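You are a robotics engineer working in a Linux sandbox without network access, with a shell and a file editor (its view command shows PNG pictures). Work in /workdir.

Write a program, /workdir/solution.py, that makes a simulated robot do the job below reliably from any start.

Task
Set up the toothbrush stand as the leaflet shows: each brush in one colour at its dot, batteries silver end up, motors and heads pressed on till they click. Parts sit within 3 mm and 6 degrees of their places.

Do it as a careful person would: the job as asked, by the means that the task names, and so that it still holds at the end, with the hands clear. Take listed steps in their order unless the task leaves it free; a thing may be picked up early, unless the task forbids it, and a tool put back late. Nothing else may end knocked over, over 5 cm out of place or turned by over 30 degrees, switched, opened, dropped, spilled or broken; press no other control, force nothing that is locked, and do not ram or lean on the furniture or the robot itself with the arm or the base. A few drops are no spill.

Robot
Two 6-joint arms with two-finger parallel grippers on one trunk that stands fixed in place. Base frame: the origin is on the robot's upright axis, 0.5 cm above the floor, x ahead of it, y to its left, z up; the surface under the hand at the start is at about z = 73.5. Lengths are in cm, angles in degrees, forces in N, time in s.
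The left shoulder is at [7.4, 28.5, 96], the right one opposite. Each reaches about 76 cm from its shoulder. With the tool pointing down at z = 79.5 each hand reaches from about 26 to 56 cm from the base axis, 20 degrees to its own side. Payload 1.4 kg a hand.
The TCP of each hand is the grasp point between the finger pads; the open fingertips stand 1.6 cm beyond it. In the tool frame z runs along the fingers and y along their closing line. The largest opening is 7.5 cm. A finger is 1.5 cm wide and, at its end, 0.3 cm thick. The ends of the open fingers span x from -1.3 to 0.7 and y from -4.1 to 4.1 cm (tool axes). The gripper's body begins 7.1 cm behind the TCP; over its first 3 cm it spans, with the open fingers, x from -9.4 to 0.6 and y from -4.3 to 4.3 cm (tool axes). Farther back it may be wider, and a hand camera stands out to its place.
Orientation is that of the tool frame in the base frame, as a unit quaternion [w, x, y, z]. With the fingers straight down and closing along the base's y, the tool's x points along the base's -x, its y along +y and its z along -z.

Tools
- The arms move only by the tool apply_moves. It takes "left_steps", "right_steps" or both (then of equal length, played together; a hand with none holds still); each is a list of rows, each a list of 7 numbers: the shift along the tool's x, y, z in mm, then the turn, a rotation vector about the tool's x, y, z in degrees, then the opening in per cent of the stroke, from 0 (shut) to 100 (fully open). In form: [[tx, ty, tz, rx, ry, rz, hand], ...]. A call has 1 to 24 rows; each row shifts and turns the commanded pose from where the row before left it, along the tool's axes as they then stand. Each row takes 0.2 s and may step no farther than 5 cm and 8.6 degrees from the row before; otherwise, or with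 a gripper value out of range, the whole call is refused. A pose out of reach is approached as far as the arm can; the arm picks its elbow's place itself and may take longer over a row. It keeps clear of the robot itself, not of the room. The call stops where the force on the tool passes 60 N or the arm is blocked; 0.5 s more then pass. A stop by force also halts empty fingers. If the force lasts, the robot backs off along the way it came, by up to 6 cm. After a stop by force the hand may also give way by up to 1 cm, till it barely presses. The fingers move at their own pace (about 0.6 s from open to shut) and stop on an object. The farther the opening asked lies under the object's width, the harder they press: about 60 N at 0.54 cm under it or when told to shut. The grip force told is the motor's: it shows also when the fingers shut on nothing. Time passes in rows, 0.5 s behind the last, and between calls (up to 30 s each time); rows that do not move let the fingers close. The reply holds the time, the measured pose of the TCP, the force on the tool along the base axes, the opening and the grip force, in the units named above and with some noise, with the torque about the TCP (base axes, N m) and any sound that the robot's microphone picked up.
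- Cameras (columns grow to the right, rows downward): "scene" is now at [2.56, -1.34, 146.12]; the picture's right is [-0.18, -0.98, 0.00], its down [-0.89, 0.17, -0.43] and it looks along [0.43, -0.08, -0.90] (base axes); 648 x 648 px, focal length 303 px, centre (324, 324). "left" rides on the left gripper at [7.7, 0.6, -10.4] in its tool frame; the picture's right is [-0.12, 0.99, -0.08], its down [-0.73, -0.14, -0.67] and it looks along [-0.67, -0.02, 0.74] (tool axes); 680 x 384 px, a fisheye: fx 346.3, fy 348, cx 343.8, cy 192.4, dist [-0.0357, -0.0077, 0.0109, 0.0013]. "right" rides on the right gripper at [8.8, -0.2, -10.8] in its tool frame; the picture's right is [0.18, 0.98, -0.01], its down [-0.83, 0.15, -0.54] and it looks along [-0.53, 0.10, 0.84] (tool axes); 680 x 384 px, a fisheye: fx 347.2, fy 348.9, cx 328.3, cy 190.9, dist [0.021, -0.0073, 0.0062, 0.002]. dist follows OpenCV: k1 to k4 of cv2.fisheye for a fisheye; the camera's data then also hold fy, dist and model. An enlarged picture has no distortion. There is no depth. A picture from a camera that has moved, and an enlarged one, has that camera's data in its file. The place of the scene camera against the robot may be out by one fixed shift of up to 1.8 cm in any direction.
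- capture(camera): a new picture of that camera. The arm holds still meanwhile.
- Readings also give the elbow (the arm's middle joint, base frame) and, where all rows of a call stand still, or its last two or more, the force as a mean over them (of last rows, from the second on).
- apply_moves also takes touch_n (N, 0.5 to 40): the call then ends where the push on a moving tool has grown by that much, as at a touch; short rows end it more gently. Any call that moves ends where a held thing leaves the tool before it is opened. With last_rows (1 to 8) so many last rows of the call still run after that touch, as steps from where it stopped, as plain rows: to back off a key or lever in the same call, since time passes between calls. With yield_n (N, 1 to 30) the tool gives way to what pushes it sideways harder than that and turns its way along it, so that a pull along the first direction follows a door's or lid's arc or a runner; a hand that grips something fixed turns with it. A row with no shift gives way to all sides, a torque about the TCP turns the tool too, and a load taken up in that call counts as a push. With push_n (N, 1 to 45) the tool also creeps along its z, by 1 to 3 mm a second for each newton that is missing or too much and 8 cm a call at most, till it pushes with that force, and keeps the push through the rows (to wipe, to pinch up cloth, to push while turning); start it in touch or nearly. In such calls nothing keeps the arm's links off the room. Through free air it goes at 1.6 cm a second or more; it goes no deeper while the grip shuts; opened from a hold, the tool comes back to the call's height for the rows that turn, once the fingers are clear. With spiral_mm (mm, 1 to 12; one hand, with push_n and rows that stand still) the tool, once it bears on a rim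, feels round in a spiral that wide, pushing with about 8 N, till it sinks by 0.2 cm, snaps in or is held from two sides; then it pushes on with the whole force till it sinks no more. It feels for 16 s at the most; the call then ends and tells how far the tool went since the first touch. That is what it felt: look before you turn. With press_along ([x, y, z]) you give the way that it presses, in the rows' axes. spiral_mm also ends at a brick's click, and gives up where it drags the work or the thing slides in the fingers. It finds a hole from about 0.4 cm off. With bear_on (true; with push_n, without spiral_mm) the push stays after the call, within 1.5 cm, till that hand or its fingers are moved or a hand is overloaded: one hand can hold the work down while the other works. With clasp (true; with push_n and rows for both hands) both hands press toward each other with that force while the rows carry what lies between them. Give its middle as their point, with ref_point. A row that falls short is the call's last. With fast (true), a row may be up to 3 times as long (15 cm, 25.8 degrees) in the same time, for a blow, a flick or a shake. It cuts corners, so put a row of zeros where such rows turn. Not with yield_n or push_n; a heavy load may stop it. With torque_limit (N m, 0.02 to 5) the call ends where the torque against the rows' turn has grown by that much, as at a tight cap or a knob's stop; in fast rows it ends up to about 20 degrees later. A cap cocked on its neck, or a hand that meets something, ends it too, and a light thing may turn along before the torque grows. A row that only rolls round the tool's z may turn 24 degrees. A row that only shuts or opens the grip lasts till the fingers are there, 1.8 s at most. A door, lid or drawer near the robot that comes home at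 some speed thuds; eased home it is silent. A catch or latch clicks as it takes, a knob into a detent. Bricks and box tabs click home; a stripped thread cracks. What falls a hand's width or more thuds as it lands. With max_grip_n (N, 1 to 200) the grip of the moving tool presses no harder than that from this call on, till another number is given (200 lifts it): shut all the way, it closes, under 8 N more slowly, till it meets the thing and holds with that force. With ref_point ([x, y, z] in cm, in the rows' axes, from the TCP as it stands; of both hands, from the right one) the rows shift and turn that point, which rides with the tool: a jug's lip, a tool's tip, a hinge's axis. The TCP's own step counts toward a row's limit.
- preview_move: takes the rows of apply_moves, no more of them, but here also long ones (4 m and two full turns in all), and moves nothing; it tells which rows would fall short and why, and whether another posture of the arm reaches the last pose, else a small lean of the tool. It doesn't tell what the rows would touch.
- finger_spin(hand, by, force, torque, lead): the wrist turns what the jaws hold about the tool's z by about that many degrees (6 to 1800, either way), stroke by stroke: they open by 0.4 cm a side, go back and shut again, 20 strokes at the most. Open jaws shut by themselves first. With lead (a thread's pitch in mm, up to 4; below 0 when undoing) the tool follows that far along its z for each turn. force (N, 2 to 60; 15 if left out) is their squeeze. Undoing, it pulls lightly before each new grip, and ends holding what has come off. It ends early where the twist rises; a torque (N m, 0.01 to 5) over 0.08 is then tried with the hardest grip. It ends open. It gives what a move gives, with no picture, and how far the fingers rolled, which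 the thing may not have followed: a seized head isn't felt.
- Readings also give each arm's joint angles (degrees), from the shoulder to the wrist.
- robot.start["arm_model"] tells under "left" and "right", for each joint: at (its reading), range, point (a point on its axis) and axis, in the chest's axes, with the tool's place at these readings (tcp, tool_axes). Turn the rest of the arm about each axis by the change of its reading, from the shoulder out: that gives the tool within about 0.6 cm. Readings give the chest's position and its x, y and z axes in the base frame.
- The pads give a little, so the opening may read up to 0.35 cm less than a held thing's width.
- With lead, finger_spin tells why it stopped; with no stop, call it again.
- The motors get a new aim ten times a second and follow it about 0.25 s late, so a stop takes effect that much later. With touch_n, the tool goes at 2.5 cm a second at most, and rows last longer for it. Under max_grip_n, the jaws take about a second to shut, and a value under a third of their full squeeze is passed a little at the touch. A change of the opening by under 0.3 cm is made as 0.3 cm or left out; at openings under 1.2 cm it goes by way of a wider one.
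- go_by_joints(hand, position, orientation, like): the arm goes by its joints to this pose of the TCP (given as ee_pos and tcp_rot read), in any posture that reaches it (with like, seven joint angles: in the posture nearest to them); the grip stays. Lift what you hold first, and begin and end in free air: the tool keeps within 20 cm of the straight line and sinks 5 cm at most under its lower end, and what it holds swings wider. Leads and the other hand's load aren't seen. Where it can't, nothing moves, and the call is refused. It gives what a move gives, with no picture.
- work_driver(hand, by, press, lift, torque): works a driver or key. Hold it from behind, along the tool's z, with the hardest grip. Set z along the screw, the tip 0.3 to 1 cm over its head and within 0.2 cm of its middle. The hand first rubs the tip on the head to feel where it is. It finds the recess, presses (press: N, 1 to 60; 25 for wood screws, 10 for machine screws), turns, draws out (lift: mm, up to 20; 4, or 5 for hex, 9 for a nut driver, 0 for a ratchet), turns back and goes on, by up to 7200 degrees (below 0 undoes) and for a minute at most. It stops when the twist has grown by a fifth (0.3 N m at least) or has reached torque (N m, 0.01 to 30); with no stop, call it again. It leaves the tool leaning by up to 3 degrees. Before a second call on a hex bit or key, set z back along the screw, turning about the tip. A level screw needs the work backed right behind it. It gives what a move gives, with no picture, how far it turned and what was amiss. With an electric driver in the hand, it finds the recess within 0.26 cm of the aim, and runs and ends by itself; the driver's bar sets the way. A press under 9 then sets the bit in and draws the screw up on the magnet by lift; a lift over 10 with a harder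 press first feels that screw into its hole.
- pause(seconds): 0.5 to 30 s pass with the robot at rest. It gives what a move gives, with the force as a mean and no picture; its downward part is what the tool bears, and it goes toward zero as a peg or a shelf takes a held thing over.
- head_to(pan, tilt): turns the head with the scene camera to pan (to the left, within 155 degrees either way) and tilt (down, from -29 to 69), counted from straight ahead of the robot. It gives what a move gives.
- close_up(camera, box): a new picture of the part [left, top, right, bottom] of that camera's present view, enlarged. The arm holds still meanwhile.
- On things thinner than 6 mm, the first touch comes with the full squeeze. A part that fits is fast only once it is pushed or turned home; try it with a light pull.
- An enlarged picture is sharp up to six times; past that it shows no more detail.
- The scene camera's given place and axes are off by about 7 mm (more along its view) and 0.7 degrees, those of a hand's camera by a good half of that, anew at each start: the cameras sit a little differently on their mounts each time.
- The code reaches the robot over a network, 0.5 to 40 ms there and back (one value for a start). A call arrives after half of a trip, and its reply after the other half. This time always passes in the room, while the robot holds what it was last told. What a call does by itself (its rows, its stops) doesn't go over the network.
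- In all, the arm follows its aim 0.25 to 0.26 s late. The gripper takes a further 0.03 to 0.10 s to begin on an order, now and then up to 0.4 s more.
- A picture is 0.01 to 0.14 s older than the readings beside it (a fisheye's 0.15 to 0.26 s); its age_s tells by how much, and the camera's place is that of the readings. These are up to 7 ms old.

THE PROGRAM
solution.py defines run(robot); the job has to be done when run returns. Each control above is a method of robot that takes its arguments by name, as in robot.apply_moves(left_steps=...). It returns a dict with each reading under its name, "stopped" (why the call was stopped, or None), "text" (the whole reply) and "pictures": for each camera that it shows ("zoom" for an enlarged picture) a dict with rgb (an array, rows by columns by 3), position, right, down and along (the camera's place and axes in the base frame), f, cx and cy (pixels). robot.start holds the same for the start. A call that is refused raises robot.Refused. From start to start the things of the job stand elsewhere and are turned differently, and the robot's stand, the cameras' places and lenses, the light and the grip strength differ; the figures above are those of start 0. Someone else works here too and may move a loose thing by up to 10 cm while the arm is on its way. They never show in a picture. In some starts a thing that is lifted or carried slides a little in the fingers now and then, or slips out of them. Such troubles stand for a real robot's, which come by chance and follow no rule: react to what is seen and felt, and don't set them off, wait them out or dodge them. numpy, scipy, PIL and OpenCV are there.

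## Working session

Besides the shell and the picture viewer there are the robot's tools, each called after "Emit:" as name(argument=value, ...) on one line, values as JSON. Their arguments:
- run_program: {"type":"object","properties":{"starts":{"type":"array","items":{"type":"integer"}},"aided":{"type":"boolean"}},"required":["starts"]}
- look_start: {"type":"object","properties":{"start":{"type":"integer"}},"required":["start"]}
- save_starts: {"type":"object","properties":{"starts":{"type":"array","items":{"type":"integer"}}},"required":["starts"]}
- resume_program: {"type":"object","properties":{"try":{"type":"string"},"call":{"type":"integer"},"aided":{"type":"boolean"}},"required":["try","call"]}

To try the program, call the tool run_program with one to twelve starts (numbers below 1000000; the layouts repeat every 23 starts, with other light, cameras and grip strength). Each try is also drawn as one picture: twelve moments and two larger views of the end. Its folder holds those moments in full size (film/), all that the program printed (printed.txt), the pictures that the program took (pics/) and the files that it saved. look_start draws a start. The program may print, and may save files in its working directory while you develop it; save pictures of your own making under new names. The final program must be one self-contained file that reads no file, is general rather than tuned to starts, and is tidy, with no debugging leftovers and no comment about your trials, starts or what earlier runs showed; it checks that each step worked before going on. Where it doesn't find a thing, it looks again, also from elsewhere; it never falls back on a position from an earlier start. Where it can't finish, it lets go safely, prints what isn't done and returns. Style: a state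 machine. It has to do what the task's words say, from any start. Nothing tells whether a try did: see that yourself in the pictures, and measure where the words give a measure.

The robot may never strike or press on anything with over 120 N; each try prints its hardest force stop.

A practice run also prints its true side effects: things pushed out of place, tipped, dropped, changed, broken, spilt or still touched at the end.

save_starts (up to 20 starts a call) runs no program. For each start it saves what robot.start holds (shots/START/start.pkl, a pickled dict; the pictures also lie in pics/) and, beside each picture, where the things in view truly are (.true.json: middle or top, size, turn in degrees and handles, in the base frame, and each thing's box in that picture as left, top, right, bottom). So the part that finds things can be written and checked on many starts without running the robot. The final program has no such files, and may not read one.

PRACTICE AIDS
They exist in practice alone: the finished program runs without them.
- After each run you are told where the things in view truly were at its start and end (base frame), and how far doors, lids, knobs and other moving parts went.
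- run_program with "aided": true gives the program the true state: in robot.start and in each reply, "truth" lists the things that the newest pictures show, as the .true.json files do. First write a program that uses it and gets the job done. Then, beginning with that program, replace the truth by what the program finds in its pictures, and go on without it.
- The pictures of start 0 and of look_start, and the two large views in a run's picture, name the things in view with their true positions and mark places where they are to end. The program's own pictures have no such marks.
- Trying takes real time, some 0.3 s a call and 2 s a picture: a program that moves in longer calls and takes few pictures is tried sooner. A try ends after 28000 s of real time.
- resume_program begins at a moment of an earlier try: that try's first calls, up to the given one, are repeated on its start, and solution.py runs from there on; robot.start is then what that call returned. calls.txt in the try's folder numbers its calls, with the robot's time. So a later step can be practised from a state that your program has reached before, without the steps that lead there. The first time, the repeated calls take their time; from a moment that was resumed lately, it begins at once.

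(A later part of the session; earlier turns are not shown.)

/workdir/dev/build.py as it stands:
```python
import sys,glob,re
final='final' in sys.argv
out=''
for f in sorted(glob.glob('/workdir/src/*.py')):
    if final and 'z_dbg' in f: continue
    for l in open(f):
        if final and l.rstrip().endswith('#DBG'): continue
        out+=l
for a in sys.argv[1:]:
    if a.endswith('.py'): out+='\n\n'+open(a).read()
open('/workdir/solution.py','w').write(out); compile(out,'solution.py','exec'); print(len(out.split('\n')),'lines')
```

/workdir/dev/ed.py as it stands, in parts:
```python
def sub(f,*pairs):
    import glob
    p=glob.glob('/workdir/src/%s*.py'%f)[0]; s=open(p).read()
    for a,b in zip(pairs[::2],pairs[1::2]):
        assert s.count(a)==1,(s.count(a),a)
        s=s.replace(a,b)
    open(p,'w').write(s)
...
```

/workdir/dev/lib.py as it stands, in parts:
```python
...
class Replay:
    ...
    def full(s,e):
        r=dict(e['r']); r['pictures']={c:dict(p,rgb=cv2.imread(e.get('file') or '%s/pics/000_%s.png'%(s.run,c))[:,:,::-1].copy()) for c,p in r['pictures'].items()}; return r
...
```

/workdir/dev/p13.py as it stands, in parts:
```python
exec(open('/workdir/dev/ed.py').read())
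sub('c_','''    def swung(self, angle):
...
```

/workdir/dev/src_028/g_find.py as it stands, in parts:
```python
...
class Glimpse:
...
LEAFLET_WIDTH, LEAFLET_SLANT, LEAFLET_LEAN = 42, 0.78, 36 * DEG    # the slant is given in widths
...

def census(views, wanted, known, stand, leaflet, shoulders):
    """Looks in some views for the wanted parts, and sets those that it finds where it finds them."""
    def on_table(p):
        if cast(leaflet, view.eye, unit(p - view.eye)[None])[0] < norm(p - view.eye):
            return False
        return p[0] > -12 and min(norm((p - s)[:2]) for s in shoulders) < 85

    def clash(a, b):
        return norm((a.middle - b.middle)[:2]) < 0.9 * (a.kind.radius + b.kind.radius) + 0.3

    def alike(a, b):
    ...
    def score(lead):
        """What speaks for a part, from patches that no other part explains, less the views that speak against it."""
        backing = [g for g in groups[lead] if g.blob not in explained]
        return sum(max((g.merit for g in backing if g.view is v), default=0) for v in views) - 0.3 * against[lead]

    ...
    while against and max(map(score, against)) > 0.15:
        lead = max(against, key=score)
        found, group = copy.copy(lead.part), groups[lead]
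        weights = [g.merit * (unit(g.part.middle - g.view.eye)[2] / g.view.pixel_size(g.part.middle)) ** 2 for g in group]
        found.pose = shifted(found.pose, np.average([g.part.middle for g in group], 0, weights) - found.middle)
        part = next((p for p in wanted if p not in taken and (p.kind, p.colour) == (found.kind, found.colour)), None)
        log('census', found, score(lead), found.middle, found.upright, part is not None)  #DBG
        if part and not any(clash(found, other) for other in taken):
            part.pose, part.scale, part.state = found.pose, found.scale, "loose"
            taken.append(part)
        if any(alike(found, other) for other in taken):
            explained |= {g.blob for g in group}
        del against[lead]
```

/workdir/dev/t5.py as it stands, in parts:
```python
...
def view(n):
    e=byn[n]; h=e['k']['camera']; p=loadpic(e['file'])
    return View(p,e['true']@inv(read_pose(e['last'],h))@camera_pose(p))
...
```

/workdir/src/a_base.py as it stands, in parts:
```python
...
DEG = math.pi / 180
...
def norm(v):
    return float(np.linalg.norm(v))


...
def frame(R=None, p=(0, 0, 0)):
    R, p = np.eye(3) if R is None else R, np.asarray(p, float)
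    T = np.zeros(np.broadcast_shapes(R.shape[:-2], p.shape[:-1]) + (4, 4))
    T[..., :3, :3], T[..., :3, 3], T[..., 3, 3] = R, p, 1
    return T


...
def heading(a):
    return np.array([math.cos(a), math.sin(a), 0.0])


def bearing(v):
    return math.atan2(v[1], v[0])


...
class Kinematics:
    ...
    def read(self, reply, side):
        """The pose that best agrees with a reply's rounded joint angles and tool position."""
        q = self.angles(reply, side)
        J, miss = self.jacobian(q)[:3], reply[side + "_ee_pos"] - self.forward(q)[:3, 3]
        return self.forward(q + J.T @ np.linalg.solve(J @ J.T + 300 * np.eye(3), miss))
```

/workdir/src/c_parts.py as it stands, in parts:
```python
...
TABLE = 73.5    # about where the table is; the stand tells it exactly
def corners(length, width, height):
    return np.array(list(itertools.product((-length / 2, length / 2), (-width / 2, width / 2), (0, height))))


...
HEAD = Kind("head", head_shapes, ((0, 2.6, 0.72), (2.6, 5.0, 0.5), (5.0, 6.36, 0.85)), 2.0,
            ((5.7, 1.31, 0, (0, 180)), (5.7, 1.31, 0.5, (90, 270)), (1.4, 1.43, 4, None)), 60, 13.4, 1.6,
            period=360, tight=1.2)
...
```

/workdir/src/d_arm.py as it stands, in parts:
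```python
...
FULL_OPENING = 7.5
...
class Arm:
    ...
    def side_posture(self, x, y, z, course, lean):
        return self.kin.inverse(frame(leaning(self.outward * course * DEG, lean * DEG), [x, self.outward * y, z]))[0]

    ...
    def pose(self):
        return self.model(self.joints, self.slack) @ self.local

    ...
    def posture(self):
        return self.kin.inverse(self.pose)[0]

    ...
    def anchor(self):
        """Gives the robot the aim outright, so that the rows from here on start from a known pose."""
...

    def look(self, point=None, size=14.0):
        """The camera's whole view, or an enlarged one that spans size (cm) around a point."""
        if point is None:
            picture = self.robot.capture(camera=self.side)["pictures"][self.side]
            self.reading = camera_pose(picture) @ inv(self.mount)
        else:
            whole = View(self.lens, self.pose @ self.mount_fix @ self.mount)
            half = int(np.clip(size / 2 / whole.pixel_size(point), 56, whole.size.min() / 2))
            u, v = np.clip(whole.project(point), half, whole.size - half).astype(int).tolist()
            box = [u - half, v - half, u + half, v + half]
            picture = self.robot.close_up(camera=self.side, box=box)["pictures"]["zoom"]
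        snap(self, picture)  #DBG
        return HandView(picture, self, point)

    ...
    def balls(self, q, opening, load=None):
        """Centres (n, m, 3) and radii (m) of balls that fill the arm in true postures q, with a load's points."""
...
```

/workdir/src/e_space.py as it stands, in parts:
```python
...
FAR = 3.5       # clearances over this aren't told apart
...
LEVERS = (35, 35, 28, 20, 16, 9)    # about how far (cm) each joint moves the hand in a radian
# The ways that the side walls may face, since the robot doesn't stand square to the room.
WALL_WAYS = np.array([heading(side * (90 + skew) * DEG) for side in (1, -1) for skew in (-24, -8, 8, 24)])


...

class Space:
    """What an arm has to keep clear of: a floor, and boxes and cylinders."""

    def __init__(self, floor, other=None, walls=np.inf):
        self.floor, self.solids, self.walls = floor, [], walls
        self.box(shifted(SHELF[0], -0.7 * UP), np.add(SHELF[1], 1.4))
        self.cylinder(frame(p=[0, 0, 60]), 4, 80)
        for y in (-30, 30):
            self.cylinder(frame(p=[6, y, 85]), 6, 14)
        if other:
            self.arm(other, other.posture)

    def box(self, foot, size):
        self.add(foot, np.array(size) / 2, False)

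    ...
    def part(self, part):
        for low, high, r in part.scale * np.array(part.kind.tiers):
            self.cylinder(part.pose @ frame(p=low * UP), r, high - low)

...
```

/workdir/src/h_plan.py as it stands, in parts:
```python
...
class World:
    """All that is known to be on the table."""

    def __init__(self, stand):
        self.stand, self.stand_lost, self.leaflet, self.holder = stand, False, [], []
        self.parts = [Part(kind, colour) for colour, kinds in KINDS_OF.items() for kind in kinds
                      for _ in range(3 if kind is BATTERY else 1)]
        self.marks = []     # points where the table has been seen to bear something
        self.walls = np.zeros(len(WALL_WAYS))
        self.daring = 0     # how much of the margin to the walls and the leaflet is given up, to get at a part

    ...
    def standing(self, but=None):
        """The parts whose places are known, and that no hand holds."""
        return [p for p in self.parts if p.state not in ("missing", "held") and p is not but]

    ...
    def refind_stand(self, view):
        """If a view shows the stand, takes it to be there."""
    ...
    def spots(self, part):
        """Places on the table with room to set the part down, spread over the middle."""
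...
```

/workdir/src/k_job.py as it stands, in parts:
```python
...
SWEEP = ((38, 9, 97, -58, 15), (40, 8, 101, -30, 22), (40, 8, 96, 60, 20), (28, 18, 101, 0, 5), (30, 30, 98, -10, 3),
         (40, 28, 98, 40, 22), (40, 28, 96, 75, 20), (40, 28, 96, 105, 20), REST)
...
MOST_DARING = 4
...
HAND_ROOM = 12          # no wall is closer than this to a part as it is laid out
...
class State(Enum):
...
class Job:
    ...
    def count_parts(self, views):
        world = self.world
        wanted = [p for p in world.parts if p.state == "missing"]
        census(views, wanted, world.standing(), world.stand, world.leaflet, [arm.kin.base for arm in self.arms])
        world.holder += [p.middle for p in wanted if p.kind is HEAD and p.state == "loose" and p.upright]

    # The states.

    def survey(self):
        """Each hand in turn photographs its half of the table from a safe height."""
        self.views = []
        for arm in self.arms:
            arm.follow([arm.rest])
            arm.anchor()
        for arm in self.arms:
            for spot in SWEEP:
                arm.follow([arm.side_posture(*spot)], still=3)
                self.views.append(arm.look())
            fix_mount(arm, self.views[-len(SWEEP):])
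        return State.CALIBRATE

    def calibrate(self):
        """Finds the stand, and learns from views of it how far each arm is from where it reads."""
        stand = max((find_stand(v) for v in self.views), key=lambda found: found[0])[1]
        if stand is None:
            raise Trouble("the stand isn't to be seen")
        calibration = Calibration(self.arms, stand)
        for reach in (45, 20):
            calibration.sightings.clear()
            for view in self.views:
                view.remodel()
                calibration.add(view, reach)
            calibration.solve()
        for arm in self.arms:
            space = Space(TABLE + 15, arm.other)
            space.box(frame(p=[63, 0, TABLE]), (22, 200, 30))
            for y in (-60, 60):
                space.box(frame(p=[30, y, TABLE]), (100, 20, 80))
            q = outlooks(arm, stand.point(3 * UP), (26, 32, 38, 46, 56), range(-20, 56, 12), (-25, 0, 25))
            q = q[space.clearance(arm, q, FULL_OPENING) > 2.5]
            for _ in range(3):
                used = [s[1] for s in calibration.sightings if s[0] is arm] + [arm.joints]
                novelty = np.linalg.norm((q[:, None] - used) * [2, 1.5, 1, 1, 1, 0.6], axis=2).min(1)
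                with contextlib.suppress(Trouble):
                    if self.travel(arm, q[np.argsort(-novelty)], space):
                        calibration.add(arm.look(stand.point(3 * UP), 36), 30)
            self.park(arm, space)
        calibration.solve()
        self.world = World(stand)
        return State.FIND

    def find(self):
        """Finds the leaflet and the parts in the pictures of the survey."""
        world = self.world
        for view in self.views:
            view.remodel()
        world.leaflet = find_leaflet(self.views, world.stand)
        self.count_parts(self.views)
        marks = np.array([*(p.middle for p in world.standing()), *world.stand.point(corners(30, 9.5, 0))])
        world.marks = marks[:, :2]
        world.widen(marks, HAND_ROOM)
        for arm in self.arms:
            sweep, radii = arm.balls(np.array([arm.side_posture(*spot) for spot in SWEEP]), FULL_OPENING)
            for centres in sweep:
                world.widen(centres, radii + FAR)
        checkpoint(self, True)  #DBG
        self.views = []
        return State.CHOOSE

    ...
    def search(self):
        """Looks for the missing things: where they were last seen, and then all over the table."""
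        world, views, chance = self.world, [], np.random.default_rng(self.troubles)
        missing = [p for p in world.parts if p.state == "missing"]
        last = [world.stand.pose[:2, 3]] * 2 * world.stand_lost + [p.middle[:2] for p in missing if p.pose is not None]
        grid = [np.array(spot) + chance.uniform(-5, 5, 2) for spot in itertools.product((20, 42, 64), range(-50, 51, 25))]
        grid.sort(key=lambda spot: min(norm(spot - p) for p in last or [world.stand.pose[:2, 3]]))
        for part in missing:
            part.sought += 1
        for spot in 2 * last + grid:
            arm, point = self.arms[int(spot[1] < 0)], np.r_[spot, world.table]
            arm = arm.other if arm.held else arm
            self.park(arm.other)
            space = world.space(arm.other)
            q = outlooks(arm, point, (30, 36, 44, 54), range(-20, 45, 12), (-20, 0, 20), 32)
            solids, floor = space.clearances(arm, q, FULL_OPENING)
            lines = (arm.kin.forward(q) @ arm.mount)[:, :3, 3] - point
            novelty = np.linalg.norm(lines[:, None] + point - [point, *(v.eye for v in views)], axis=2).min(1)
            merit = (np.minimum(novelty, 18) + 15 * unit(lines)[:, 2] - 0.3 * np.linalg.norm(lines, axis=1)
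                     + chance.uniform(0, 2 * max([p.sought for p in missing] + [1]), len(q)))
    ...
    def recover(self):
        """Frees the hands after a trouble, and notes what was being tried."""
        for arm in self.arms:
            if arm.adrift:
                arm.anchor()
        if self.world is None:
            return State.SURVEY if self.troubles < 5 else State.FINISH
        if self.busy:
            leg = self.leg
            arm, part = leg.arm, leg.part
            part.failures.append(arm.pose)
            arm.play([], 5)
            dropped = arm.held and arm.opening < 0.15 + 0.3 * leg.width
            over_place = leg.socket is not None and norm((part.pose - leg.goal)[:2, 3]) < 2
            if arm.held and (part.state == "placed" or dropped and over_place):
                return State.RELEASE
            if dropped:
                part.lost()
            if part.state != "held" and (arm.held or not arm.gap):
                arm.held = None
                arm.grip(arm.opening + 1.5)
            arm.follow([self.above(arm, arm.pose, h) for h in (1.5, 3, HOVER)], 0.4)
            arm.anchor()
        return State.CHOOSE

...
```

View /workdir/dev/b.png

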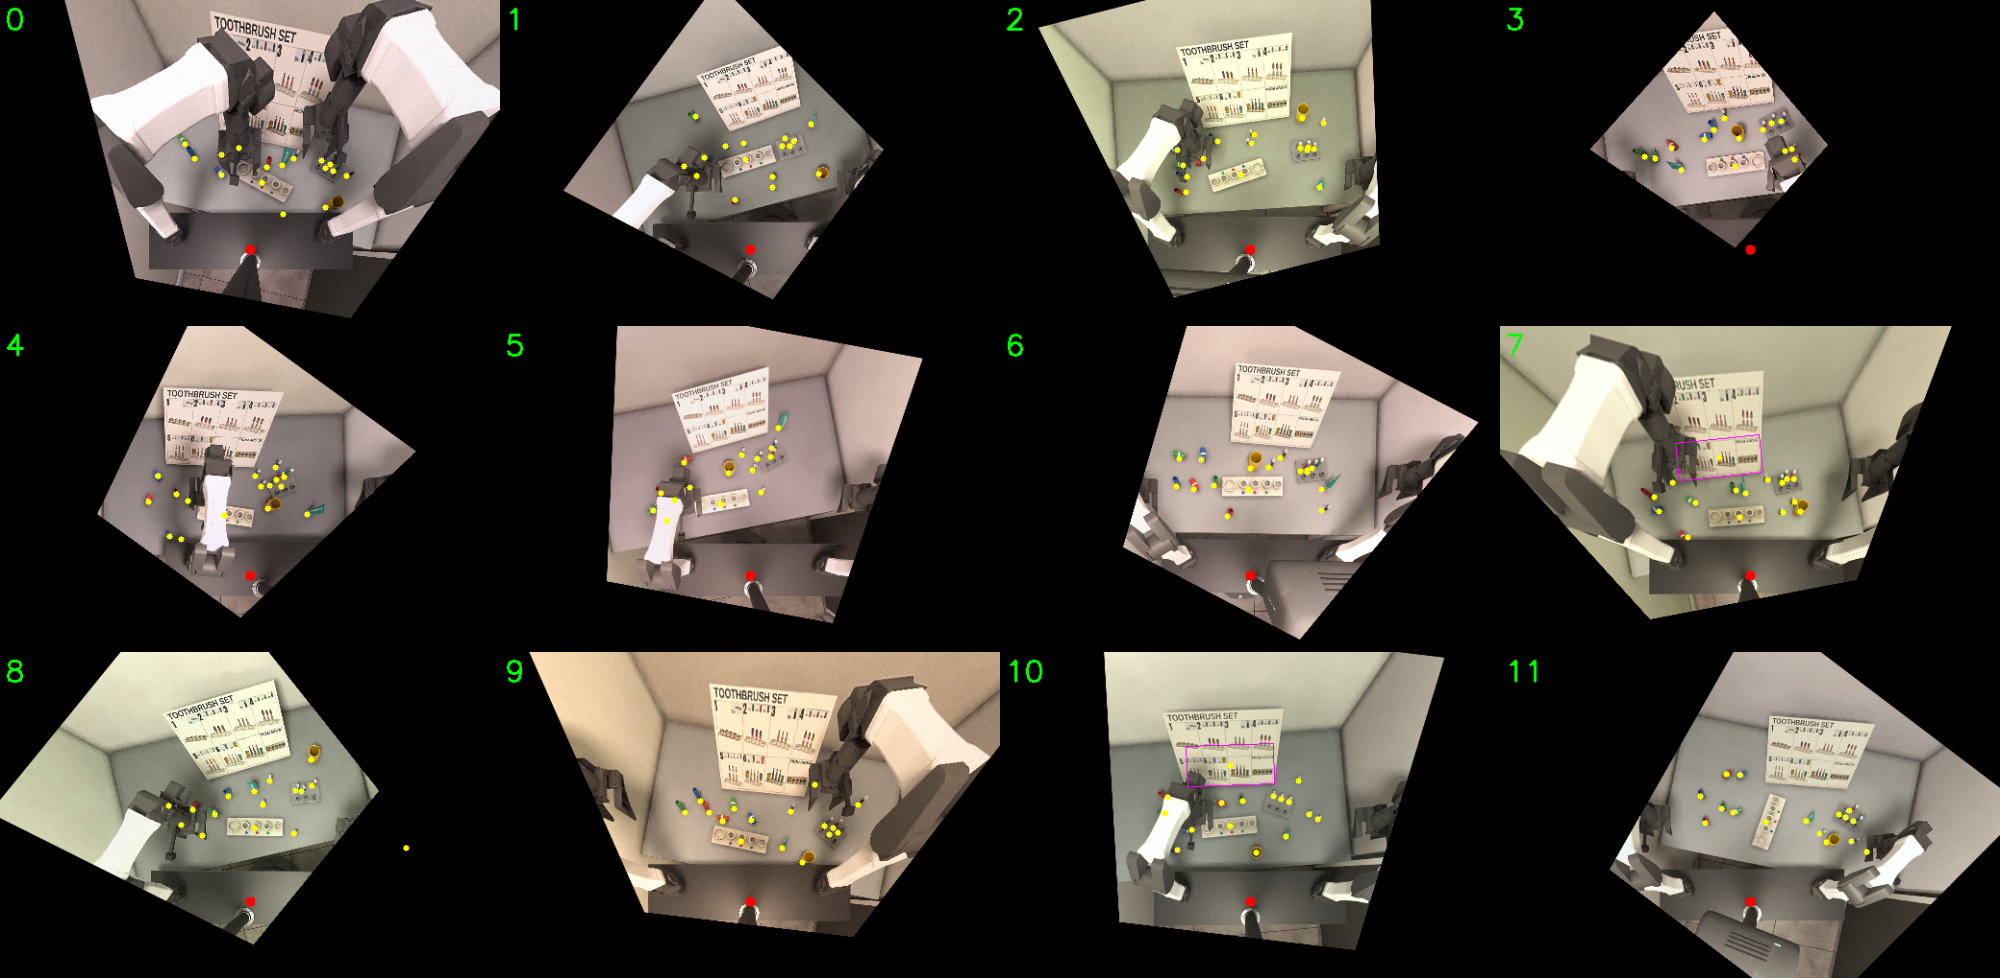

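View /workdir/dev/a.png

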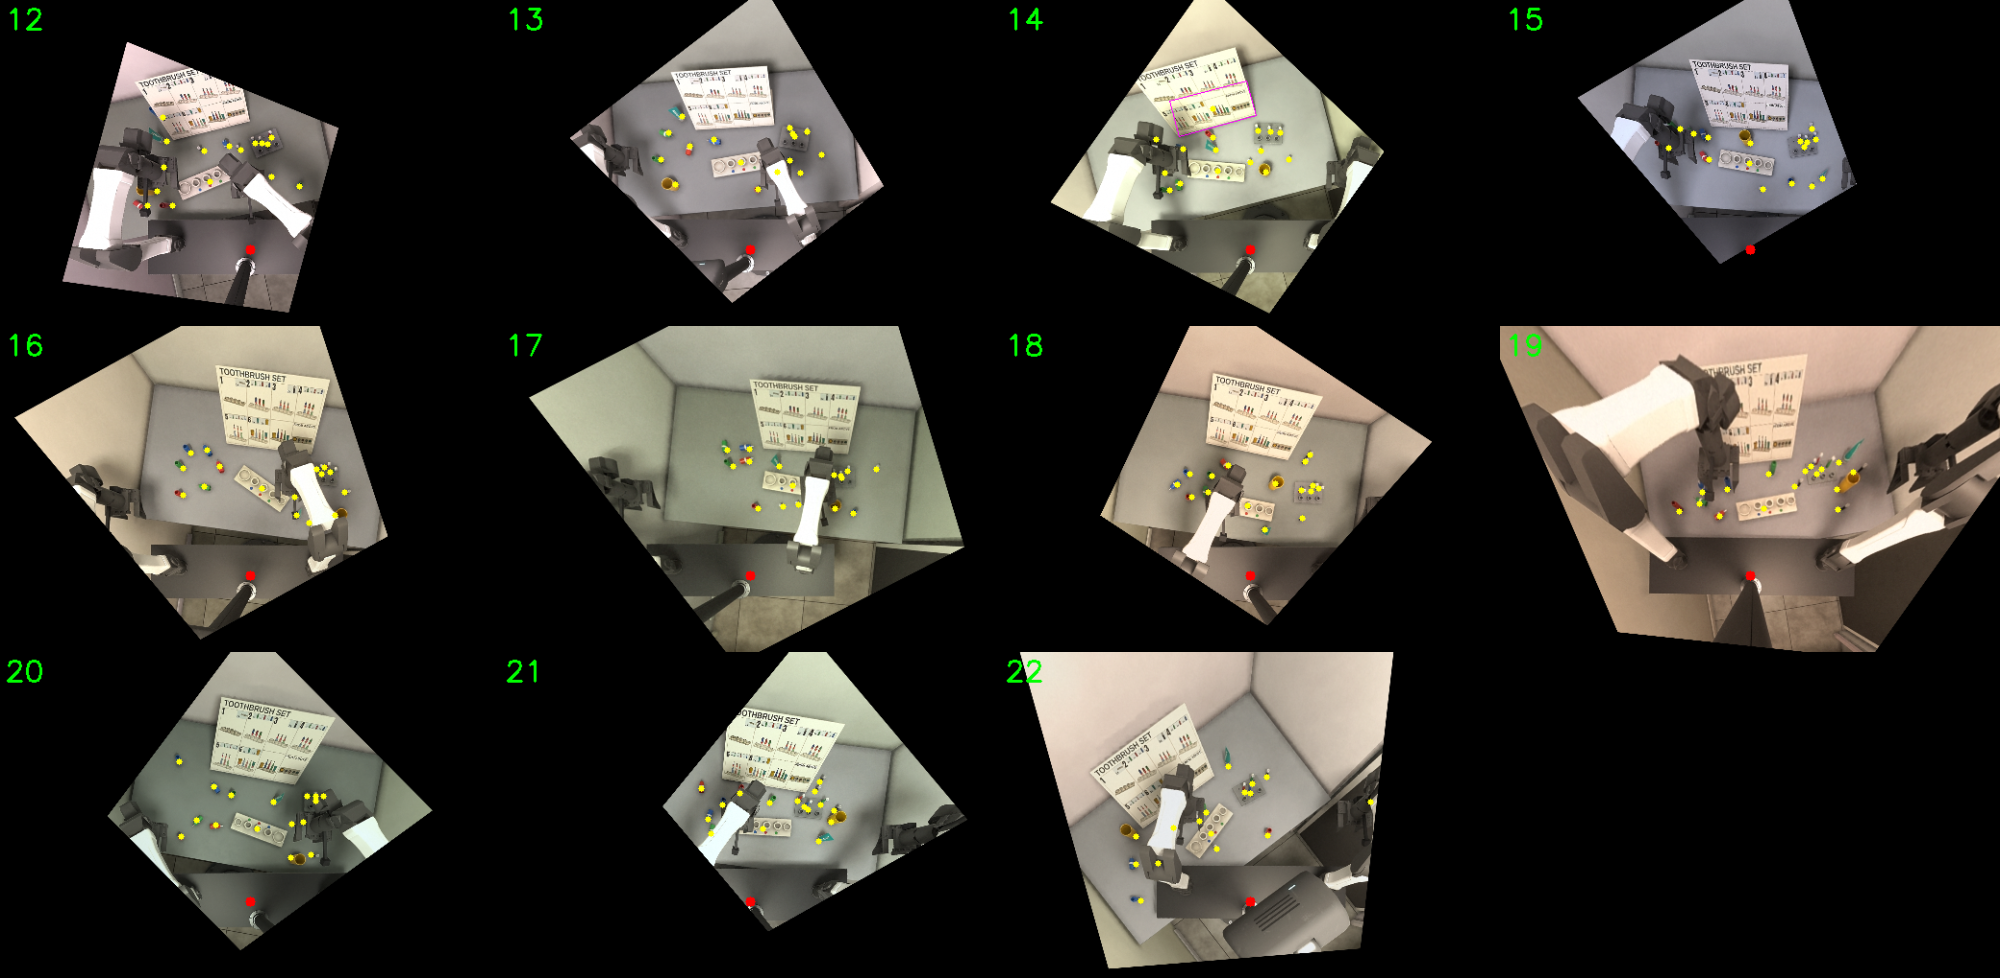

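```bash
cd /workdir && for f in runs/02[2-9]_*/log.txt runs/03*_*/log.txt; do awk -v f=$f '/== /{st=$3} /census/ && $NF=="True"{ for(i=1;i<=NF;i++) if($i ~ /^[0-9]+\.[0-9]+$/){s=$i;break}; if (s<1.3) print f, st, $0}' $f; done | cut -c1-150 | head -70
```

```text
runs/022_start12/log.txt SEARCH [81] census blue handle 0.51 [69.65 45.49 76.71] True True
runs/022_start13/log.txt SEARCH [583] census green motor 1.09 [59.79 42.77 74.5 ] False True
runs/022_start15/log.txt SEARCH [699] census blue head 0.21 [38.63  6.   73.79] False True
runs/022_start17/log.txt FIND [60] census green head 1.19 [ 53.3  -51.5   77.79] True True
runs/022_start18/log.txt FIND [62] census battery 1.16 [ 61.95 -31.19  76.41] True True
runs/022_start22/log.txt FIND [60] census blue motor 1.06 [18.91 59.76 74.79] False True
runs/022_start22/log.txt FIND [60] census blue handle 0.25 [18.43 59.54 74.76] False True
runs/022_start22/log.txt SEARCH [82] census blue handle 0.58 [ 0.48 56.69 76.91] True True
runs/023_start12/log.txt FIND [60] census blue handle 0.41 [69.63 46.51 76.67] True True
runs/023_start12/log.txt SEARCH [680] census red head 0.26 [29.3  -6.96 73.91] False True
runs/023_start21/log.txt FIND [63] census green handle 1.10 [50.71 -7.18 77.94] True True
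runs/023_start21/log.txt FIND [63] census blue head 1.02 [ 49.48 -25.67  78.32] True True
runs/023_start21/log.txt FIND [63] census battery 1.01 [ 46.85 -40.71  76.94] True True
runs/023_start21/log.txt FIND [63] census blue motor 0.97 [42.99 19.74 75.79] False True
runs/023_start21/log.txt FIND [63] census green head 0.88 [ 50.38 -33.6   78.32] True True
runs/023_start21/log.txt FIND [63] census red head 0.79 [ 52.47 -22.07  78.32] True True
runs/023_start21/log.txt FIND [63] census battery 0.72 [ 56.98 -31.03  76.94] True True
runs/023_start3/log.txt FIND [59] census battery 1.15 [67.79 13.47 76.75] True True
runs/023_start7/log.txt FIND [62] census green handle 0.78 [44.38  7.47 77.9 ] True True
runs/024_start23/log.txt FIND [61] census battery 1.10 [ 47.25 -22.77  76.16] True True
runs/024_start40/log.txt FIND [109] census green motor 0.75 [66.17 11.52 75.33] False True
runs/024_start40/log.txt SEARCH [662] census green motor 1.05 [ 33.52 -15.87  75.34] False True
runs/024_start40/log.txt SEARCH [956] census beaker 0.90 [ 29.49 -35.76  78.19] True True
runs/028_start100/log.txt SEARCH [180] census green handle 0.42 [32.6  24.62 75.64] False True
runs/028_start100/log.txt SEARCH [759] census green head 0.36 [48.41 -8.98 75.05] False True
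runs/028_start100/log.txt SEARCH [815] census green head 0.46 [48.35 -3.6  75.04] False True
runs/028_start100/log.txt SEARCH [839] census green head 0.75 [48.72 -4.2  75.05] False True
runs/028_start100/log.txt SEARCH [1041] census beaker 0.44 [ 73.24 -30.74  78.43] True True
runs/028_start101/log.txt SEARCH [211] census battery 0.44 [ 39.66 -15.66  74.38] False True
runs/028_start101/log.txt SEARCH [762] census green head 0.45 [ 31.54 -44.38  74.45] False True
runs/028_start101/log.txt SEARCH [1452] census green head 0.63 [ 46.89 -21.77  74.44] False True
runs/028_start101/log.txt SEARCH [1569] census green head 0.55 [ 44.47 -15.65  74.43] False True
runs/028_start103/log.txt SEARCH [262] census battery 0.22 [ 40.22 -22.79  75.52] False True
runs/028_start103/log.txt SEARCH [763] census blue head 0.21 [ 36.99 -37.84  75.58] False True
runs/028_start104/log.txt FIND [60] census red motor 0.87 [22.28 53.88 74.57] False True
runs/028_start104/log.txt FIND [60] census blue handle 0.52 [69.63 46.33 76.77] True True
runs/028_start104/log.txt SEARCH [121] census green handle 0.39 [ 38.98 -17.11  74.61] False True
runs/028_start104/log.txt SEARCH [647] census blue head 0.35 [46.79 15.32 73.96] False True
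runs/028_start105/log.txt SEARCH [222] census battery 0.27 [57.68 13.77 73.94] False True
runs/028_start105/log.txt SEARCH [367] census blue motor 0.59 [58.26 26.57 74.6 ] False True
runs/028_start105/log.txt SEARCH [979] census blue head 0.18 [40.4   8.48 77.13] True True
runs/028_start106/log.txt SEARCH [361] census blue motor 0.79 [48.38 28.45 78.17] True True
runs/028_start106/log.txt SEARCH [904] census beaker 0.42 [63.02  9.15 77.32] False True
runs/028_start107/log.txt SEARCH [250] census battery 0.43 [ 53.83 -18.46  73.78] False True
runs/028_start107/log.txt SEARCH [771] census red head 0.45 [ 56.53 -25.94  76.82] True True
runs/028_start107/log.txt SEARCH [805] census red head 0.32 [ 54.79 -14.53  73.79] False True
runs/029_start31/log.txt SEARCH [519] census green motor 0.51 [47.64  9.33 75.6 ] False True
runs/029_start35/log.txt FIND [63] census blue handle 0.51 [69.65 46.35 76.66] True True
runs/029_start35/log.txt SEARCH [421] census red motor 0.45 [29.67  3.48 74.36] False True
runs/031_start161/log.txt FIND [71] census battery 0.94 [ 47.33 -22.79  76.21] True True
runs/031_start322/log.txt FIND [68] census battery 1.24 [ 18.24 -17.1   76.03] True True
runs/031_start58/log.txt FIND [68] census red motor 0.72 [22.28 53.82 74.54] False True
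runs/031_start58/log.txt FIND [68] census blue handle 0.60 [69.65 46.33 76.73] True True
runs/033_start253/log.txt FIND [68] census beaker 1.05 [ 22.67 -41.86  76.09] False True
runs/033_start253/log.txt FIND [68] census battery 0.60 [ 47.49 -22.78  76.  ] True True
runs/033_start391/log.txt SEARCH [847] census beaker 0.50 [46.43 -1.55 78.21] True True
runs/033_start45/log.txt FIND [69] census blue handle 0.32 [-7.23 63.77 74.57] False True
runs/033_start50/log.txt SEARCH [340] census blue motor 0.50 [50.65 53.57 74.59] False True
runs/033_start53/log.txt FIND [70] census battery 1.17 [ 38.34 -23.25  76.88] True True
runs/033_start63/log.txt FIND [67] census green motor 1.06 [66.41 11.58 75.11] False True
```

```bash
cd /workdir && grep -n -E "census blue handle|leg blue handle|SEARCH" runs/022_start22/log.txt | head; cat dev/raw.py; cat dev/t76.py | head -30; ls runs/033_start45/pics | head -24
```

```text
50:[60] census blue handle 0.25 [18.43 59.54 74.76] False True
58:[60] == SEARCH  t=125 real=207
59:[82] census blue handle 0.58 [ 0.48 56.69 76.91] True True
61:[82] leg blue handle left cost 2.15 g -15.00 0.70 skew 0.00 0 [31.75 22.97 75.03]
exec(open('/workdir/dev/lib.py').read())
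ims=[]
for a in sys.argv[3:]:
    run,ns=a.split(':')
    for n in ns.split(','): ims.append(at(run,int(n))[1].rgb[::-1,::-1,::-1])
tile(ims,int(sys.argv[1]),int(sys.argv[2]))
exec(open('/workdir/dev/lib.py').read())
quiet()
run='/workdir/runs/032_start322'
job=Job(Replay('/workdir/runs/031_start322')); arm=job.arms[1]
out=pickle.load(open(run+'/probe.pkl','rb'))
sp=Space(0); sp.solids=[]; sp.box(*SHELF)
FAR=9
B=[];OK=[]
import collections; why=collections.Counter()
for T,gap,text in out:
    m=re.search(r'\(row (\d+): (.*?); short by ([\d.]+) cm and ([\d.]+)',text)
    why[m and m[2]]+=1
    if not m: OK.append((T[-1],gap)); continue
    if 'body' not in m[2]: continue
    i=int(m[1])-2
    if i<1: why['early']+=1; continue
    way=unit(T[0][:3,3]-T[1][:3,3])
    B.append((shifted(T[i],float(m[3])*way),gap,float(m[3])))
print(why)
pickle.dump((B,OK),open('/workdir/dev/bound.pkl','wb'))
sp=Space(0); sp.solids=[]; sp.box(*SHELF)
res=collections.defaultdict(list)
for T,gap,s in B:
    q=arm.kin.inverse(T)[0]; c,rad=arm.balls(q[None],gap); d=sp.distances(c[0],rad); i=d.argmin()
    res[tuple(np.round(np.abs(apply(inv(T),c[0,i]))*[1,0,1]*np.sign(apply(inv(T),c[0,i])),0).tolist()) if i<len(rad)-7 else i].append(d[i])
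for k,v in res.items(): print(k,len(v),np.percentile(v,[0,10,50,90,100]))
print(np.percentile([s for _,_,s in B],[0,50,100]))
print('ok',np.sort([sp.clearances(arm,arm.kin.inverse(T)[0][None],g)[0][0] for T,g in OK]))
000_left.json
000_left.png
000_right.json
000_right.png
000_scene.json
000_scene.png
007_left.json
007_left.png
010_left.json
010_left.png
012_left.json
012_left.png
015_left.json
015_left.png
017_left.json
017_left.png
020_left.json
020_left.png
022_left.json
022_left.png
025_left.json
025_left.png
029_left.json
029_left.png
```

```bash
cd /workdir && grep -n "focus\|WALL_WAYS\|\.walls\|daring\|widen" src/*.py | cut -c1-170; cat dev/ed.py; sed -n '/^class Part/,$p' src/c_parts.py | head -70; cat src/z_dbg.py
```

```text
src/d_arm.py:311:    def __init__(self, picture, arm, focus=None):
src/d_arm.py:312:        self.arm, self.joints, self.slack, self.own, self.focus = arm, arm.joints, arm.slack, arm.body(), focus
src/e_space.py:9:WALL_WAYS = np.array([heading(side * (90 + skew) * DEG) for side in (1, -1) for skew in (-24, -8, 8, 24)])
src/e_space.py:26:        self.floor, self.solids, self.walls = floor, [], walls
src/e_space.py:80:        walls = (self.walls - centres[:, radii > 1] @ WALL_WAYS.T - radii[radii > 1, None]).min((1, 2))
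src/h_plan.py:19:        self.walls = np.zeros(len(WALL_WAYS))
src/h_plan.py:20:        self.daring = 0     # how much of the margin to the walls and the leaflet is given up, to get at a part
src/h_plan.py:22:    def widen(self, centres, radii):
src/h_plan.py:24:        self.walls = np.maximum(self.walls, (centres @ WALL_WAYS.T + np.reshape(radii, (-1, 1))).max(0))
src/h_plan.py:86:        stand, space = self.stand, Space(self.table, other, self.walls + 4 * self.daring)
src/h_plan.py:95:            space.box(sheet.pose @ frame(p=[8, 0, 0]), (16, sheet.scale + 1.5 - self.daring, LEAFLET_SLANT * sheet.scale + 1))
src/i_track.py:124:    given, bodies, pixel = view.pose, [stand, *mounted], view.pixel_size(view.focus)
src/i_track.py:132:        good, count = sum(fit.solve(narrowing(view, view.focus, min(reach, 0.45))).support.values())
src/i_track.py:145:    good, count = fit.solve(narrowing(view, view.focus, 0.2, 3)).support[id(base)]
src/k_job.py:301:        world.widen(marks, HAND_ROOM)
src/k_job.py:305:                world.widen(centres, radii + FAR)
src/k_job.py:333:            self.world.daring += 1
src/k_job.py:334:            return State.CHOOSE if self.world.daring <= MOST_DARING else State.FINISH
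src/k_job.py:555:        self.world.daring = 0
src/z_dbg.py:75:    if w: w.__dict__.setdefault('daring', 0)
def sub(f,*pairs):
    import glob
    p=glob.glob('/workdir/src/%s*.py'%f)[0]; s=open(p).read()
    for a,b in zip(pairs[::2],pairs[1::2]):
        assert s.count(a)==1,(s.count(a),a)
        s=s.replace(a,b)
    open(p,'w').write(s)
def block(f,start,end,new):
    import glob
    p=glob.glob('/workdir/src/%s*.py'%f)[0]; s=open(p).read()
    assert s.count(start)==1,(s.count(start),start)
    a=s.index(start); b=s.index(end,a+len(start)) if end else len(s)
    open(p,'w').write(s[:a]+new+s[b:])
class Part(Body):
    """A part of the set. Its state is "missing", "loose", "held", "placed" (at its place) or "home"."""

    def __init__(self, kind, colour, pose=None, scale=1.0):
        super().__init__(kind.shapes(colour), pose, scale)
        self.kind, self.colour, self.state = kind, colour, "missing"
        self.socket, self.clicked = None, False
        self.sought = self.legs = self.presses = 0
        self.failures = []      # the tool's poses at the tries that went wrong

    def __str__(self):
        return self.kind.name if self.colour not in COLOURS else f"{self.colour} {self.kind.name}"

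    @property
    def axis(self):
        return self.pose[:3, 2]

    @property
    def middle(self):
        return self.point(self.kind.length / 2 * UP)

    @property
    def upright(self):
        return self.axis[2] > 0.9

    def swung(self, angle, height=None):
        """Its pose when turned on the table about a spot on its axis, or else the one where it is held."""
        pivot = self.point((height or self.kind.grips[0][0]) * UP)
        return frame(about(2, angle), pivot) @ frame(p=-pivot) @ self.pose

    def lost(self):
        """Notes that the part isn't where it was thought to be, and returns that trouble."""
        self.state, self.socket, self.clicked, self.sought = "missing", None, False, 0
        return Trouble(f"the {self} isn't where it was")

    def skin(self):
        """Points all over the part, in its own axes."""
        return self.scale * np.vstack([oval(r, r, h, 6 if r < 1 else 10) for low, high, r in self.kind.tiers
                                       for h in np.linspace(low, high, 2 + int((high - low) / 3))])


def finger_shapes(opening):
    tip = [(0.53, 0, 1.6), (0.53, 0.28, 1.6), (-0.7, 0, 1.6), (-0.7, 0.28, 1.6)]
    kink = [(0.5, 0, -0.92), (0.5, 0.73, -0.92), (-2.45, -0.03, -0.92), (-2.45, 0.44, -0.92)]
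    root = [(0.65, 0.3, -5.4), (0.65, 2.43, -5.4), (-6.5, 0.53, -3.6), (-6.5, 1.2, -3.6), (-6.5, 0.3, -5.4)]
    return [Hull([(x, side * (opening / 2 + t), z) for x, t, z in piece], "robot")
            for side in (1, -1) for piece in (tip + kink, kink + root)]


def palm_shapes(opening):
    half = opening / 2 + 3.6
    outline = ((1.2, -5.0), (1.2, -10), (-9.5, -10), (-9.5, -3.3))
    return [Hull([(x, y, z) for x, z in outline for y in (-half, half)], "robot")]


def rod(a, b, r):
    length = norm(b - a)
    return Lathe([(0, -r, "robot"), (r, -r, "robot"), (r, length + r, "robot"), (0, length + r, "robot")],
                 frame(turn_onto(UP, b - a), a))


SHELF = frame(p=[2, 0, 79.5]), (28, 86, 5.7)    # the plate that carries the arms: its underside and size
TRUNK = [Body([Hull(corners(*SHELF[1]), "robot")], SHELF[0]), Body([rod(85 * UP, 135 * UP, 3.5)], np.eye(4))]


def hand_balls(opening):
    """Balls (x, y, z, radius) in the tool's axes that fill the fingers, the gripper and its camera."""
    balls = []
    for z, back, front_t, back_t, count in ((1.45, -0.75, 0.3, 0.3, 3), (0.6, -1.4, 0.46, 0.36, 3),
                                            (-0.3, -2.0, 0.62, 0.42, 4), (-1.3, -3.0, 0.9, 0.6, 5),


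import pickle, time, resource
np.set_printoptions(precision=2, suppress=True, linewidth=200)
DBG = dict(n=0, file=None, t0=time.time())


def log(*a):
    if DBG['file'] is None:
        DBG['file'] = open('log.txt', 'w')
    print('[%d]' % DBG['n'], *[('%.2f' % x if isinstance(x, float) else x) for x in a], file=DBG['file'], flush=True)


class Recorder:
    def __init__(s, robot):
        s.r, s.start, s.Refused = robot, robot.start, robot.Refused
        s.f = None if getattr(robot, '__dict__', {}).get('replay') else open('rec.pkl', 'wb')
        DBG['rec'] = s
        s.rec('start', {}, robot.start)

    def rec(s, name, k, r):
        if s.f:
            d = None if r is None else dict(r, pictures={c: {a: b for a, b in p.items() if a != 'rgb'} for c, p in r['pictures'].items()})
            pickle.dump(dict(n=DBG['n'], name=name, k=k, r=d), s.f); s.f.flush()

    def __getattr__(s, name):
        def call(**k):
            DBG['n'] += 1
            try: r = getattr(s.r, name)(**k)
            except s.Refused as e:
                log('REFUSED', name, str(e)[:200]); s.rec(name, k, None); raise
            s.rec(name, k, r)
            extra = [l for l in r['text'].split('\n') if l and not l.startswith(('left_', 'right_', 'time_s', 'chest', 'head pan')) and 'joints allow' not in l and 'stops so far' not in l]
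            if name not in ('capture', 'close_up') and (extra or r['stopped']): log('REPLY', r['stopped'], extra)
            return r
        return call


class JobPickler(pickle.Pickler):
    def persistent_id(s, o):
        if isinstance(o, Recorder): return 'robot'
        if s.light and isinstance(o, np.ndarray) and o.dtype == np.uint8: return o.shape
        if isinstance(o, Kind): return o.name.upper()
        if isinstance(o, type) and globals().get(o.__name__) is o and o.__name__ not in ('Rotation', 'ConvexHull'): return o.__name__

    def reducer_override(s, o):
        if isinstance(o, View):
            d = dict(o.__dict__, levels={}, glimpses={}, drawn=None, paints=None, open=None, dark=None)
            return (object.__new__, (type(o),), d)
        if type(o).__name__ in globals() and globals()[type(o).__name__] is type(o):
            return (object.__new__, (type(o),), dict(o.__dict__))
        return NotImplemented


class JobUnpickler(pickle.Unpickler):
    def persistent_load(s, k):
        return np.zeros(k, np.uint8) if isinstance(k, tuple) else s.robot if k == 'robot' else globals()[k]


def checkpoint(job, last=False):
    import os
    os.makedirs('ck', exist_ok=True)
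    name = 'job.pkl' if last else 'ck/ck_%d.pkl' % DBG['n']
    if last or not os.path.exists(name):
        with open(name, 'wb') as f:
            p = JobPickler(f, 4); p.light = not last; p.dump(job)


def restore(path, robot=None):
    with open(path, 'rb') as f:
        u = JobUnpickler(f); u.robot = robot
        job = u.load()
    w = job.world
    if w and not isinstance(w.leaflet, list): w.leaflet = [] if w.leaflet is None else [Body([Hull(corners(0.004, 1, LEAFLET_SLANT), "white")], w.leaflet @ frame(about(1, LEAFLET_LEAN)), 45)]
    if w: w.__dict__.setdefault('daring', 0)
    return job


RESUME = None
STOP = None


def show(views, bodies, others):
    for view in views: show1(view, bodies, others)


def show1(view, bodies, others):
    import os
    os.makedirs('ov', exist_ok=True)
    im = view.__dict__.get('drawn')
    if im is None: im = view.rgb[:, :, ::-1].copy()
    for b in bodies:
        o = Outline(view, b, [x for x in (*bodies, *others) if x is not b], 7)
        for u in view.project(o.P): cv2.circle(im, tuple(int(x) for x in np.round(u * 16)), 18, (255, 0, 255) if len(bodies) == 1 else (0, 255, 255), -1, cv2.LINE_AA, 4)
    view.drawn = im
    cv2.imwrite('ov/%d.jpg' % view.__dict__.get('n', DBG['n']), im)


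def snap(arm, picture):
    d = norm((arm.reading @ arm.mount)[:3, 3] - picture['position'])
    if d > 0.04: log('moved before picture', d)
    job = DBG.get('job')
    if job and job.world and not job.views:
        with open('ck/v_%d.pkl' % DBG['n'], 'wb') as f:
            p = JobPickler(f, 4); p.light = True; p.dump(job)


def trace(job):
    DBG['job'] = job
    t = max(a.reply['time_s'] for a in job.arms)
    if job.world and not job.views: checkpoint(job)
    if STOP and STOP(job): raise Halt()


class Halt(BaseException): pass


def debug_run(robot):
    import traceback
    robot = Recorder(robot)
    job = restore(RESUME, robot) if RESUME else Job(robot)
    if RESUME: DBG['n'] = int(RESUME.split('ck_')[1].split('.')[0])
    try: job.run()
    except Halt: log('HALT')
    except Exception: log(traceback.format_exc()); print(traceback.format_exc()[-400:])
```

```bash
cd /workdir && cp -r src dev/src_033 && cat > dev/p21.py <<'E'
exec(open('/workdir/dev/ed.py').read())
sub('e_', '''# The ways that the side walls may face, since the robot doesn't stand square to the room.
WALL_WAYS = np.array([heading(side * (90 + skew) * DEG) for side in (1, -1) for skew in (-24, -8, 8, 24)])
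''', '',
'''class Space:
    """What an arm has to keep clear of: a floor, and boxes and cylinders."""

    def __init__(self, floor, other=None, walls=np.inf):
''', '''class Walls:
    """How far off the side walls are at least, for each way that the room may be turned against the robot."""

    def __init__(self, turns):
        self.ways = np.array([heading(turn + side * 90 * DEG) for side in (1, -1) for turn in turns])
        self.least, self.most = np.zeros(len(self.ways)), np.full(len(self.ways), np.inf)
        self.daring = 0     # how much of the margin is given up, to get at a part

    def reach(self, centres, radii):
        return (centres @ self.ways.T + np.reshape(radii, (-1, 1))).max(-2)

    def widen(self, centres, radii):
        """Notes that some balls lie clear of the walls."""
        self.least = np.maximum(self.least, self.reach(centres, radii))

    def narrow(self, centres, radii):
        """Notes that some balls have met something, which may be a wall."""
        reach = self.reach(centres, radii)
        self.most = np.where(reach > self.least - 5, np.minimum(self.most, reach - 2.5), self.most)

    def distances(self, centres, radii):
        return (np.minimum(self.least + 4 * self.daring, self.most) - self.reach(centres, radii)).min(-1)


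class Space:
    """What an arm has to keep clear of: a floor, the walls, and boxes and cylinders."""

    def __init__(self, floor, walls, other=None):
''',
'''        walls = (self.walls - centres[:, radii > 1] @ WALL_WAYS.T - radii[radii > 1, None]).min((1, 2))
''','''        walls = self.walls.distances(centres[:, radii > 1], radii[radii > 1])
''')
sub('h_', '''        self.walls = np.zeros(len(WALL_WAYS))
        self.daring = 0     # how much of the margin to the walls and the leaflet is given up, to get at a part

    def widen(self, centres, radii):
        """Notes that some balls lie clear of the walls."""
        self.walls = np.maximum(self.walls, (centres @ WALL_WAYS.T + np.reshape(radii, (-1, 1))).max(0))
''', '',
'''    def __init__(self, stand):
        self.stand, self.stand_lost, self.leaflet, self.holder = stand, False, [], []
''','''    def __init__(self, stand, walls):
        self.stand, self.stand_lost, self.walls, self.leaflet, self.holder = stand, False, walls, [], []
''',
'Space(self.table, other, self.walls + 4 * self.daring)', 'Space(self.table, self.walls, other)',
'''            space.box(sheet.pose @ frame(p=[8, 0, 0]), (16, sheet.scale + 1.5 - self.daring, LEAFLET_SLANT * sheet.scale + 1))
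''','''            width = sheet.scale + 1.5 - self.walls.daring
            space.box(sheet.pose @ frame(p=[8, 0, 0]), (16, width, LEAFLET_SLANT * sheet.scale + 1))
''')
sub('g_', '''def census(views, wanted, known, stand, leaflet, shoulders):
    """Looks in some views for the wanted parts, and sets those that it finds where it finds them."""
''','''def looked_over(views, point):
    """Whether two of some views were taken to see the table around a point."""
    return sum(view.focus is not None and norm((view.focus - point)[:2]) < 12 for view in views) > 1


def census(views, wanted, known, stand, leaflet, shoulders):
    """Looks in some views for the wanted parts, and sets those that it finds where it finds them.
    A part that shows but faintly stays missing till that place has been looked over."""
''',
'''            part.pose, part.scale, part.state = found.pose, found.scale, "loose"
''','''            sure = score(lead) > 0.7 or looked_over(views, found.middle)
            part.pose, part.scale, part.state = found.pose, found.scale, "loose" if sure else "missing"
''')
sub('k_', '''        world.holder += [p.middle for p in wanted if p.kind is HEAD and p.state == "loose" and p.upright]
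''','''        world.holder += [p.middle for p in wanted if p.kind is HEAD and p.state == "loose" and p.upright]
        if not self.leg:    # the parts are still as they were laid out
            marks = np.array([*(p.middle for p in world.standing()), *world.stand.point(corners(30, 9.5, 0))])
            world.marks = marks[:, :2]
            world.walls.widen(marks, HAND_ROOM)

    def swept_walls(self, turns):
        """The walls as far as the survey has shown them to be away."""
        walls = Walls(turns)
        for arm, spot in itertools.product(self.arms, SWEEP):
            centres, radii = arm.balls(arm.side_posture(*spot)[None], FULL_OPENING)
            walls.widen(centres[0], radii + FAR)
        return walls
''',
'''        for arm in self.arms:
            space = Space(TABLE + 15, arm.other)
            space.box(frame(p=[63, 0, TABLE]), (22, 200, 30))
            for y in (-60, 60):
                space.box(frame(p=[30, y, TABLE]), (100, 20, 80))
''','''        walls = self.swept_walls(np.arange(-45, 46, 15) * DEG)
        for arm in self.arms:
            space = Space(TABLE + 15, walls, arm.other)
            space.box(frame(p=[63, 0, TABLE]), (22, 200, 30))   # the leaflet stands somewhere in there
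''',
'World(stand)','World(stand, walls)',
'''        self.count_parts(self.views)
        marks = np.array([*(p.middle for p in world.standing()), *world.stand.point(corners(30, 9.5, 0))])
        world.marks = marks[:, :2]
        world.widen(marks, HAND_ROOM)
        for arm in self.arms:
            sweep, radii = arm.balls(np.array([arm.side_posture(*spot) for spot in SWEEP]), FULL_OPENING)
            for centres in sweep:
                world.widen(centres, radii + FAR)
''','''        for sheet in world.leaflet:     # it stands about square to the room
            world.walls = self.swept_walls(bearing(sheet.pose[:3, 0]) + np.radians([-14, 0, 14]))
        self.count_parts(self.views)
''',
'''            self.world.daring += 1
            return State.CHOOSE if self.world.daring <= MOST_DARING''','''            self.world.walls.daring += 1
            return State.CHOOSE if self.world.walls.daring <= MOST_DARING''',
'self.world.daring = 0','self.world.walls.daring = 0',
'''        for spot in 2 * last + grid:
            arm, point = self.arms[int(spot[1] < 0)], np.r_[spot, world.table]
''','''        spots = 2 * last + grid
        while spots and len(views) < 30:
            point = np.r_[spots.pop(0), world.table]
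            arm = self.arms[int(point[1] < 0)]
''',
'''                views.append(arm.look())
                if world.stand_lost:
                    world.refind_stand(views[-1])
                if len(views) > 1:
                    self.count_parts(views)
''','''                views.append(arm.look(point))
                if world.stand_lost:
                    world.refind_stand(views[-1])
                if len(views) > 1:
                    self.count_parts(views)
                    hints = [p.middle for p in missing if p.state == "missing" and p.pose is not None]
                    spots[:0] = [hint[:2] for hint in hints if not looked_over(views, hint)][:1]
''',
'''            if arm.adrift:
                arm.anchor()
        if self.world is None:
''','''            if self.world and "blocked" in (arm.reply.get("stopped") or ""):
                centres, radii = arm.balls(arm.posture[None], arm.opening)
                self.world.walls.narrow(centres[0], radii)
            if arm.adrift:
                arm.anchor()
        if self.world is None:
''')
sub('d_','''    def look(self, point=None, size=14.0):
        """The camera's whole view, or an enlarged one that spans size (cm) around a point."""
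        if point is None:
''','''    def look(self, point=None, size=None):
        """The camera's whole view, or an enlarged one that spans size (cm) around the point that matters."""
        if size is None:
''')
sub('z_', "    if w: w.__dict__.setdefault('daring', 0)\n", '''    if w and not isinstance(w.walls, Walls):
        w.walls = job.swept_walls(bearing(w.leaflet[0].pose[:3, 0]) + np.radians([-14, 0, 14]) if w.leaflet else np.arange(-45, 46, 15) * DEG)
        if len(w.marks): w.walls.widen(np.c_[w.marks, w.marks[:, 0]], HAND_ROOM)
''')
E
python3 dev/p21.py && grep -n "\.look(" src/*.py | cut -c1-160; grep -n "Space(" src/*.py | cut -c1-120; python3 dev/build.py; grep -h "REPLY stopped" runs/0[23]*/log.txt | sed 's/^\[[0-9]*\] //; s/row [0-9]*//; s/\[.*//' | sort | uniq -c
```

```text
src/k_job.py:126:        world, view, socket = self.world, arm.look(point, size), but.socket if but else self.leg.socket
src/k_job.py:270:                self.views.append(arm.look())
src/k_job.py:297:                        calibration.add(arm.look(stand.point(3 * UP), 36), 30)
src/k_job.py:372:                views.append(arm.look(point))
src/k_job.py:398:        elif not track_loose(arm.look(part.middle, part.kind.length + 6), part, self.bodies(part)):
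src/k_job.py:415:            elif not track_loose(arm.look(part.middle, part.kind.length + 4), part, self.bodies(part), 0.9):
src/k_job.py:559:            if not track_loose(arm.look(part.middle, part.kind.length + 6), part, self.bodies(part)):
src/h_plan.py:80:        stand, space = self.stand, Space(self.table, self.walls, other)
src/k_job.py:288:            space = Space(TABLE + 15, walls, arm.other)
2935 lines
      1 REPLY stopped (right hand): the arm was blocked (hand on the robot's body); the commanded pose is now the measured one 
      4 REPLY stopped in  (left hand): the arm was blocked (forearm on something outside); the commanded pose is now the measured one 
      3 REPLY stopped in  (left hand): the arm was blocked (hand on something outside); the commanded pose is now the measured one 
     19 REPLY stopped in  (left hand): the arm was blocked; the commanded pose is now the measured one 
      1 REPLY stopped in  (left hand): the held thing left the tool; the commanded pose is now the measured one 
      2 REPLY stopped in  (right hand): the arm was blocked; the commanded pose is now the measured one 
      1 REPLY stopped in  (right hand): the force on the tool passed its limit at 60 N (the readings are from after the stop); the commanded pose is now the measured one 
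      1 REPLY stopped in  (right hand): the held thing left the tool; the commanded pose is now the measured one 
```

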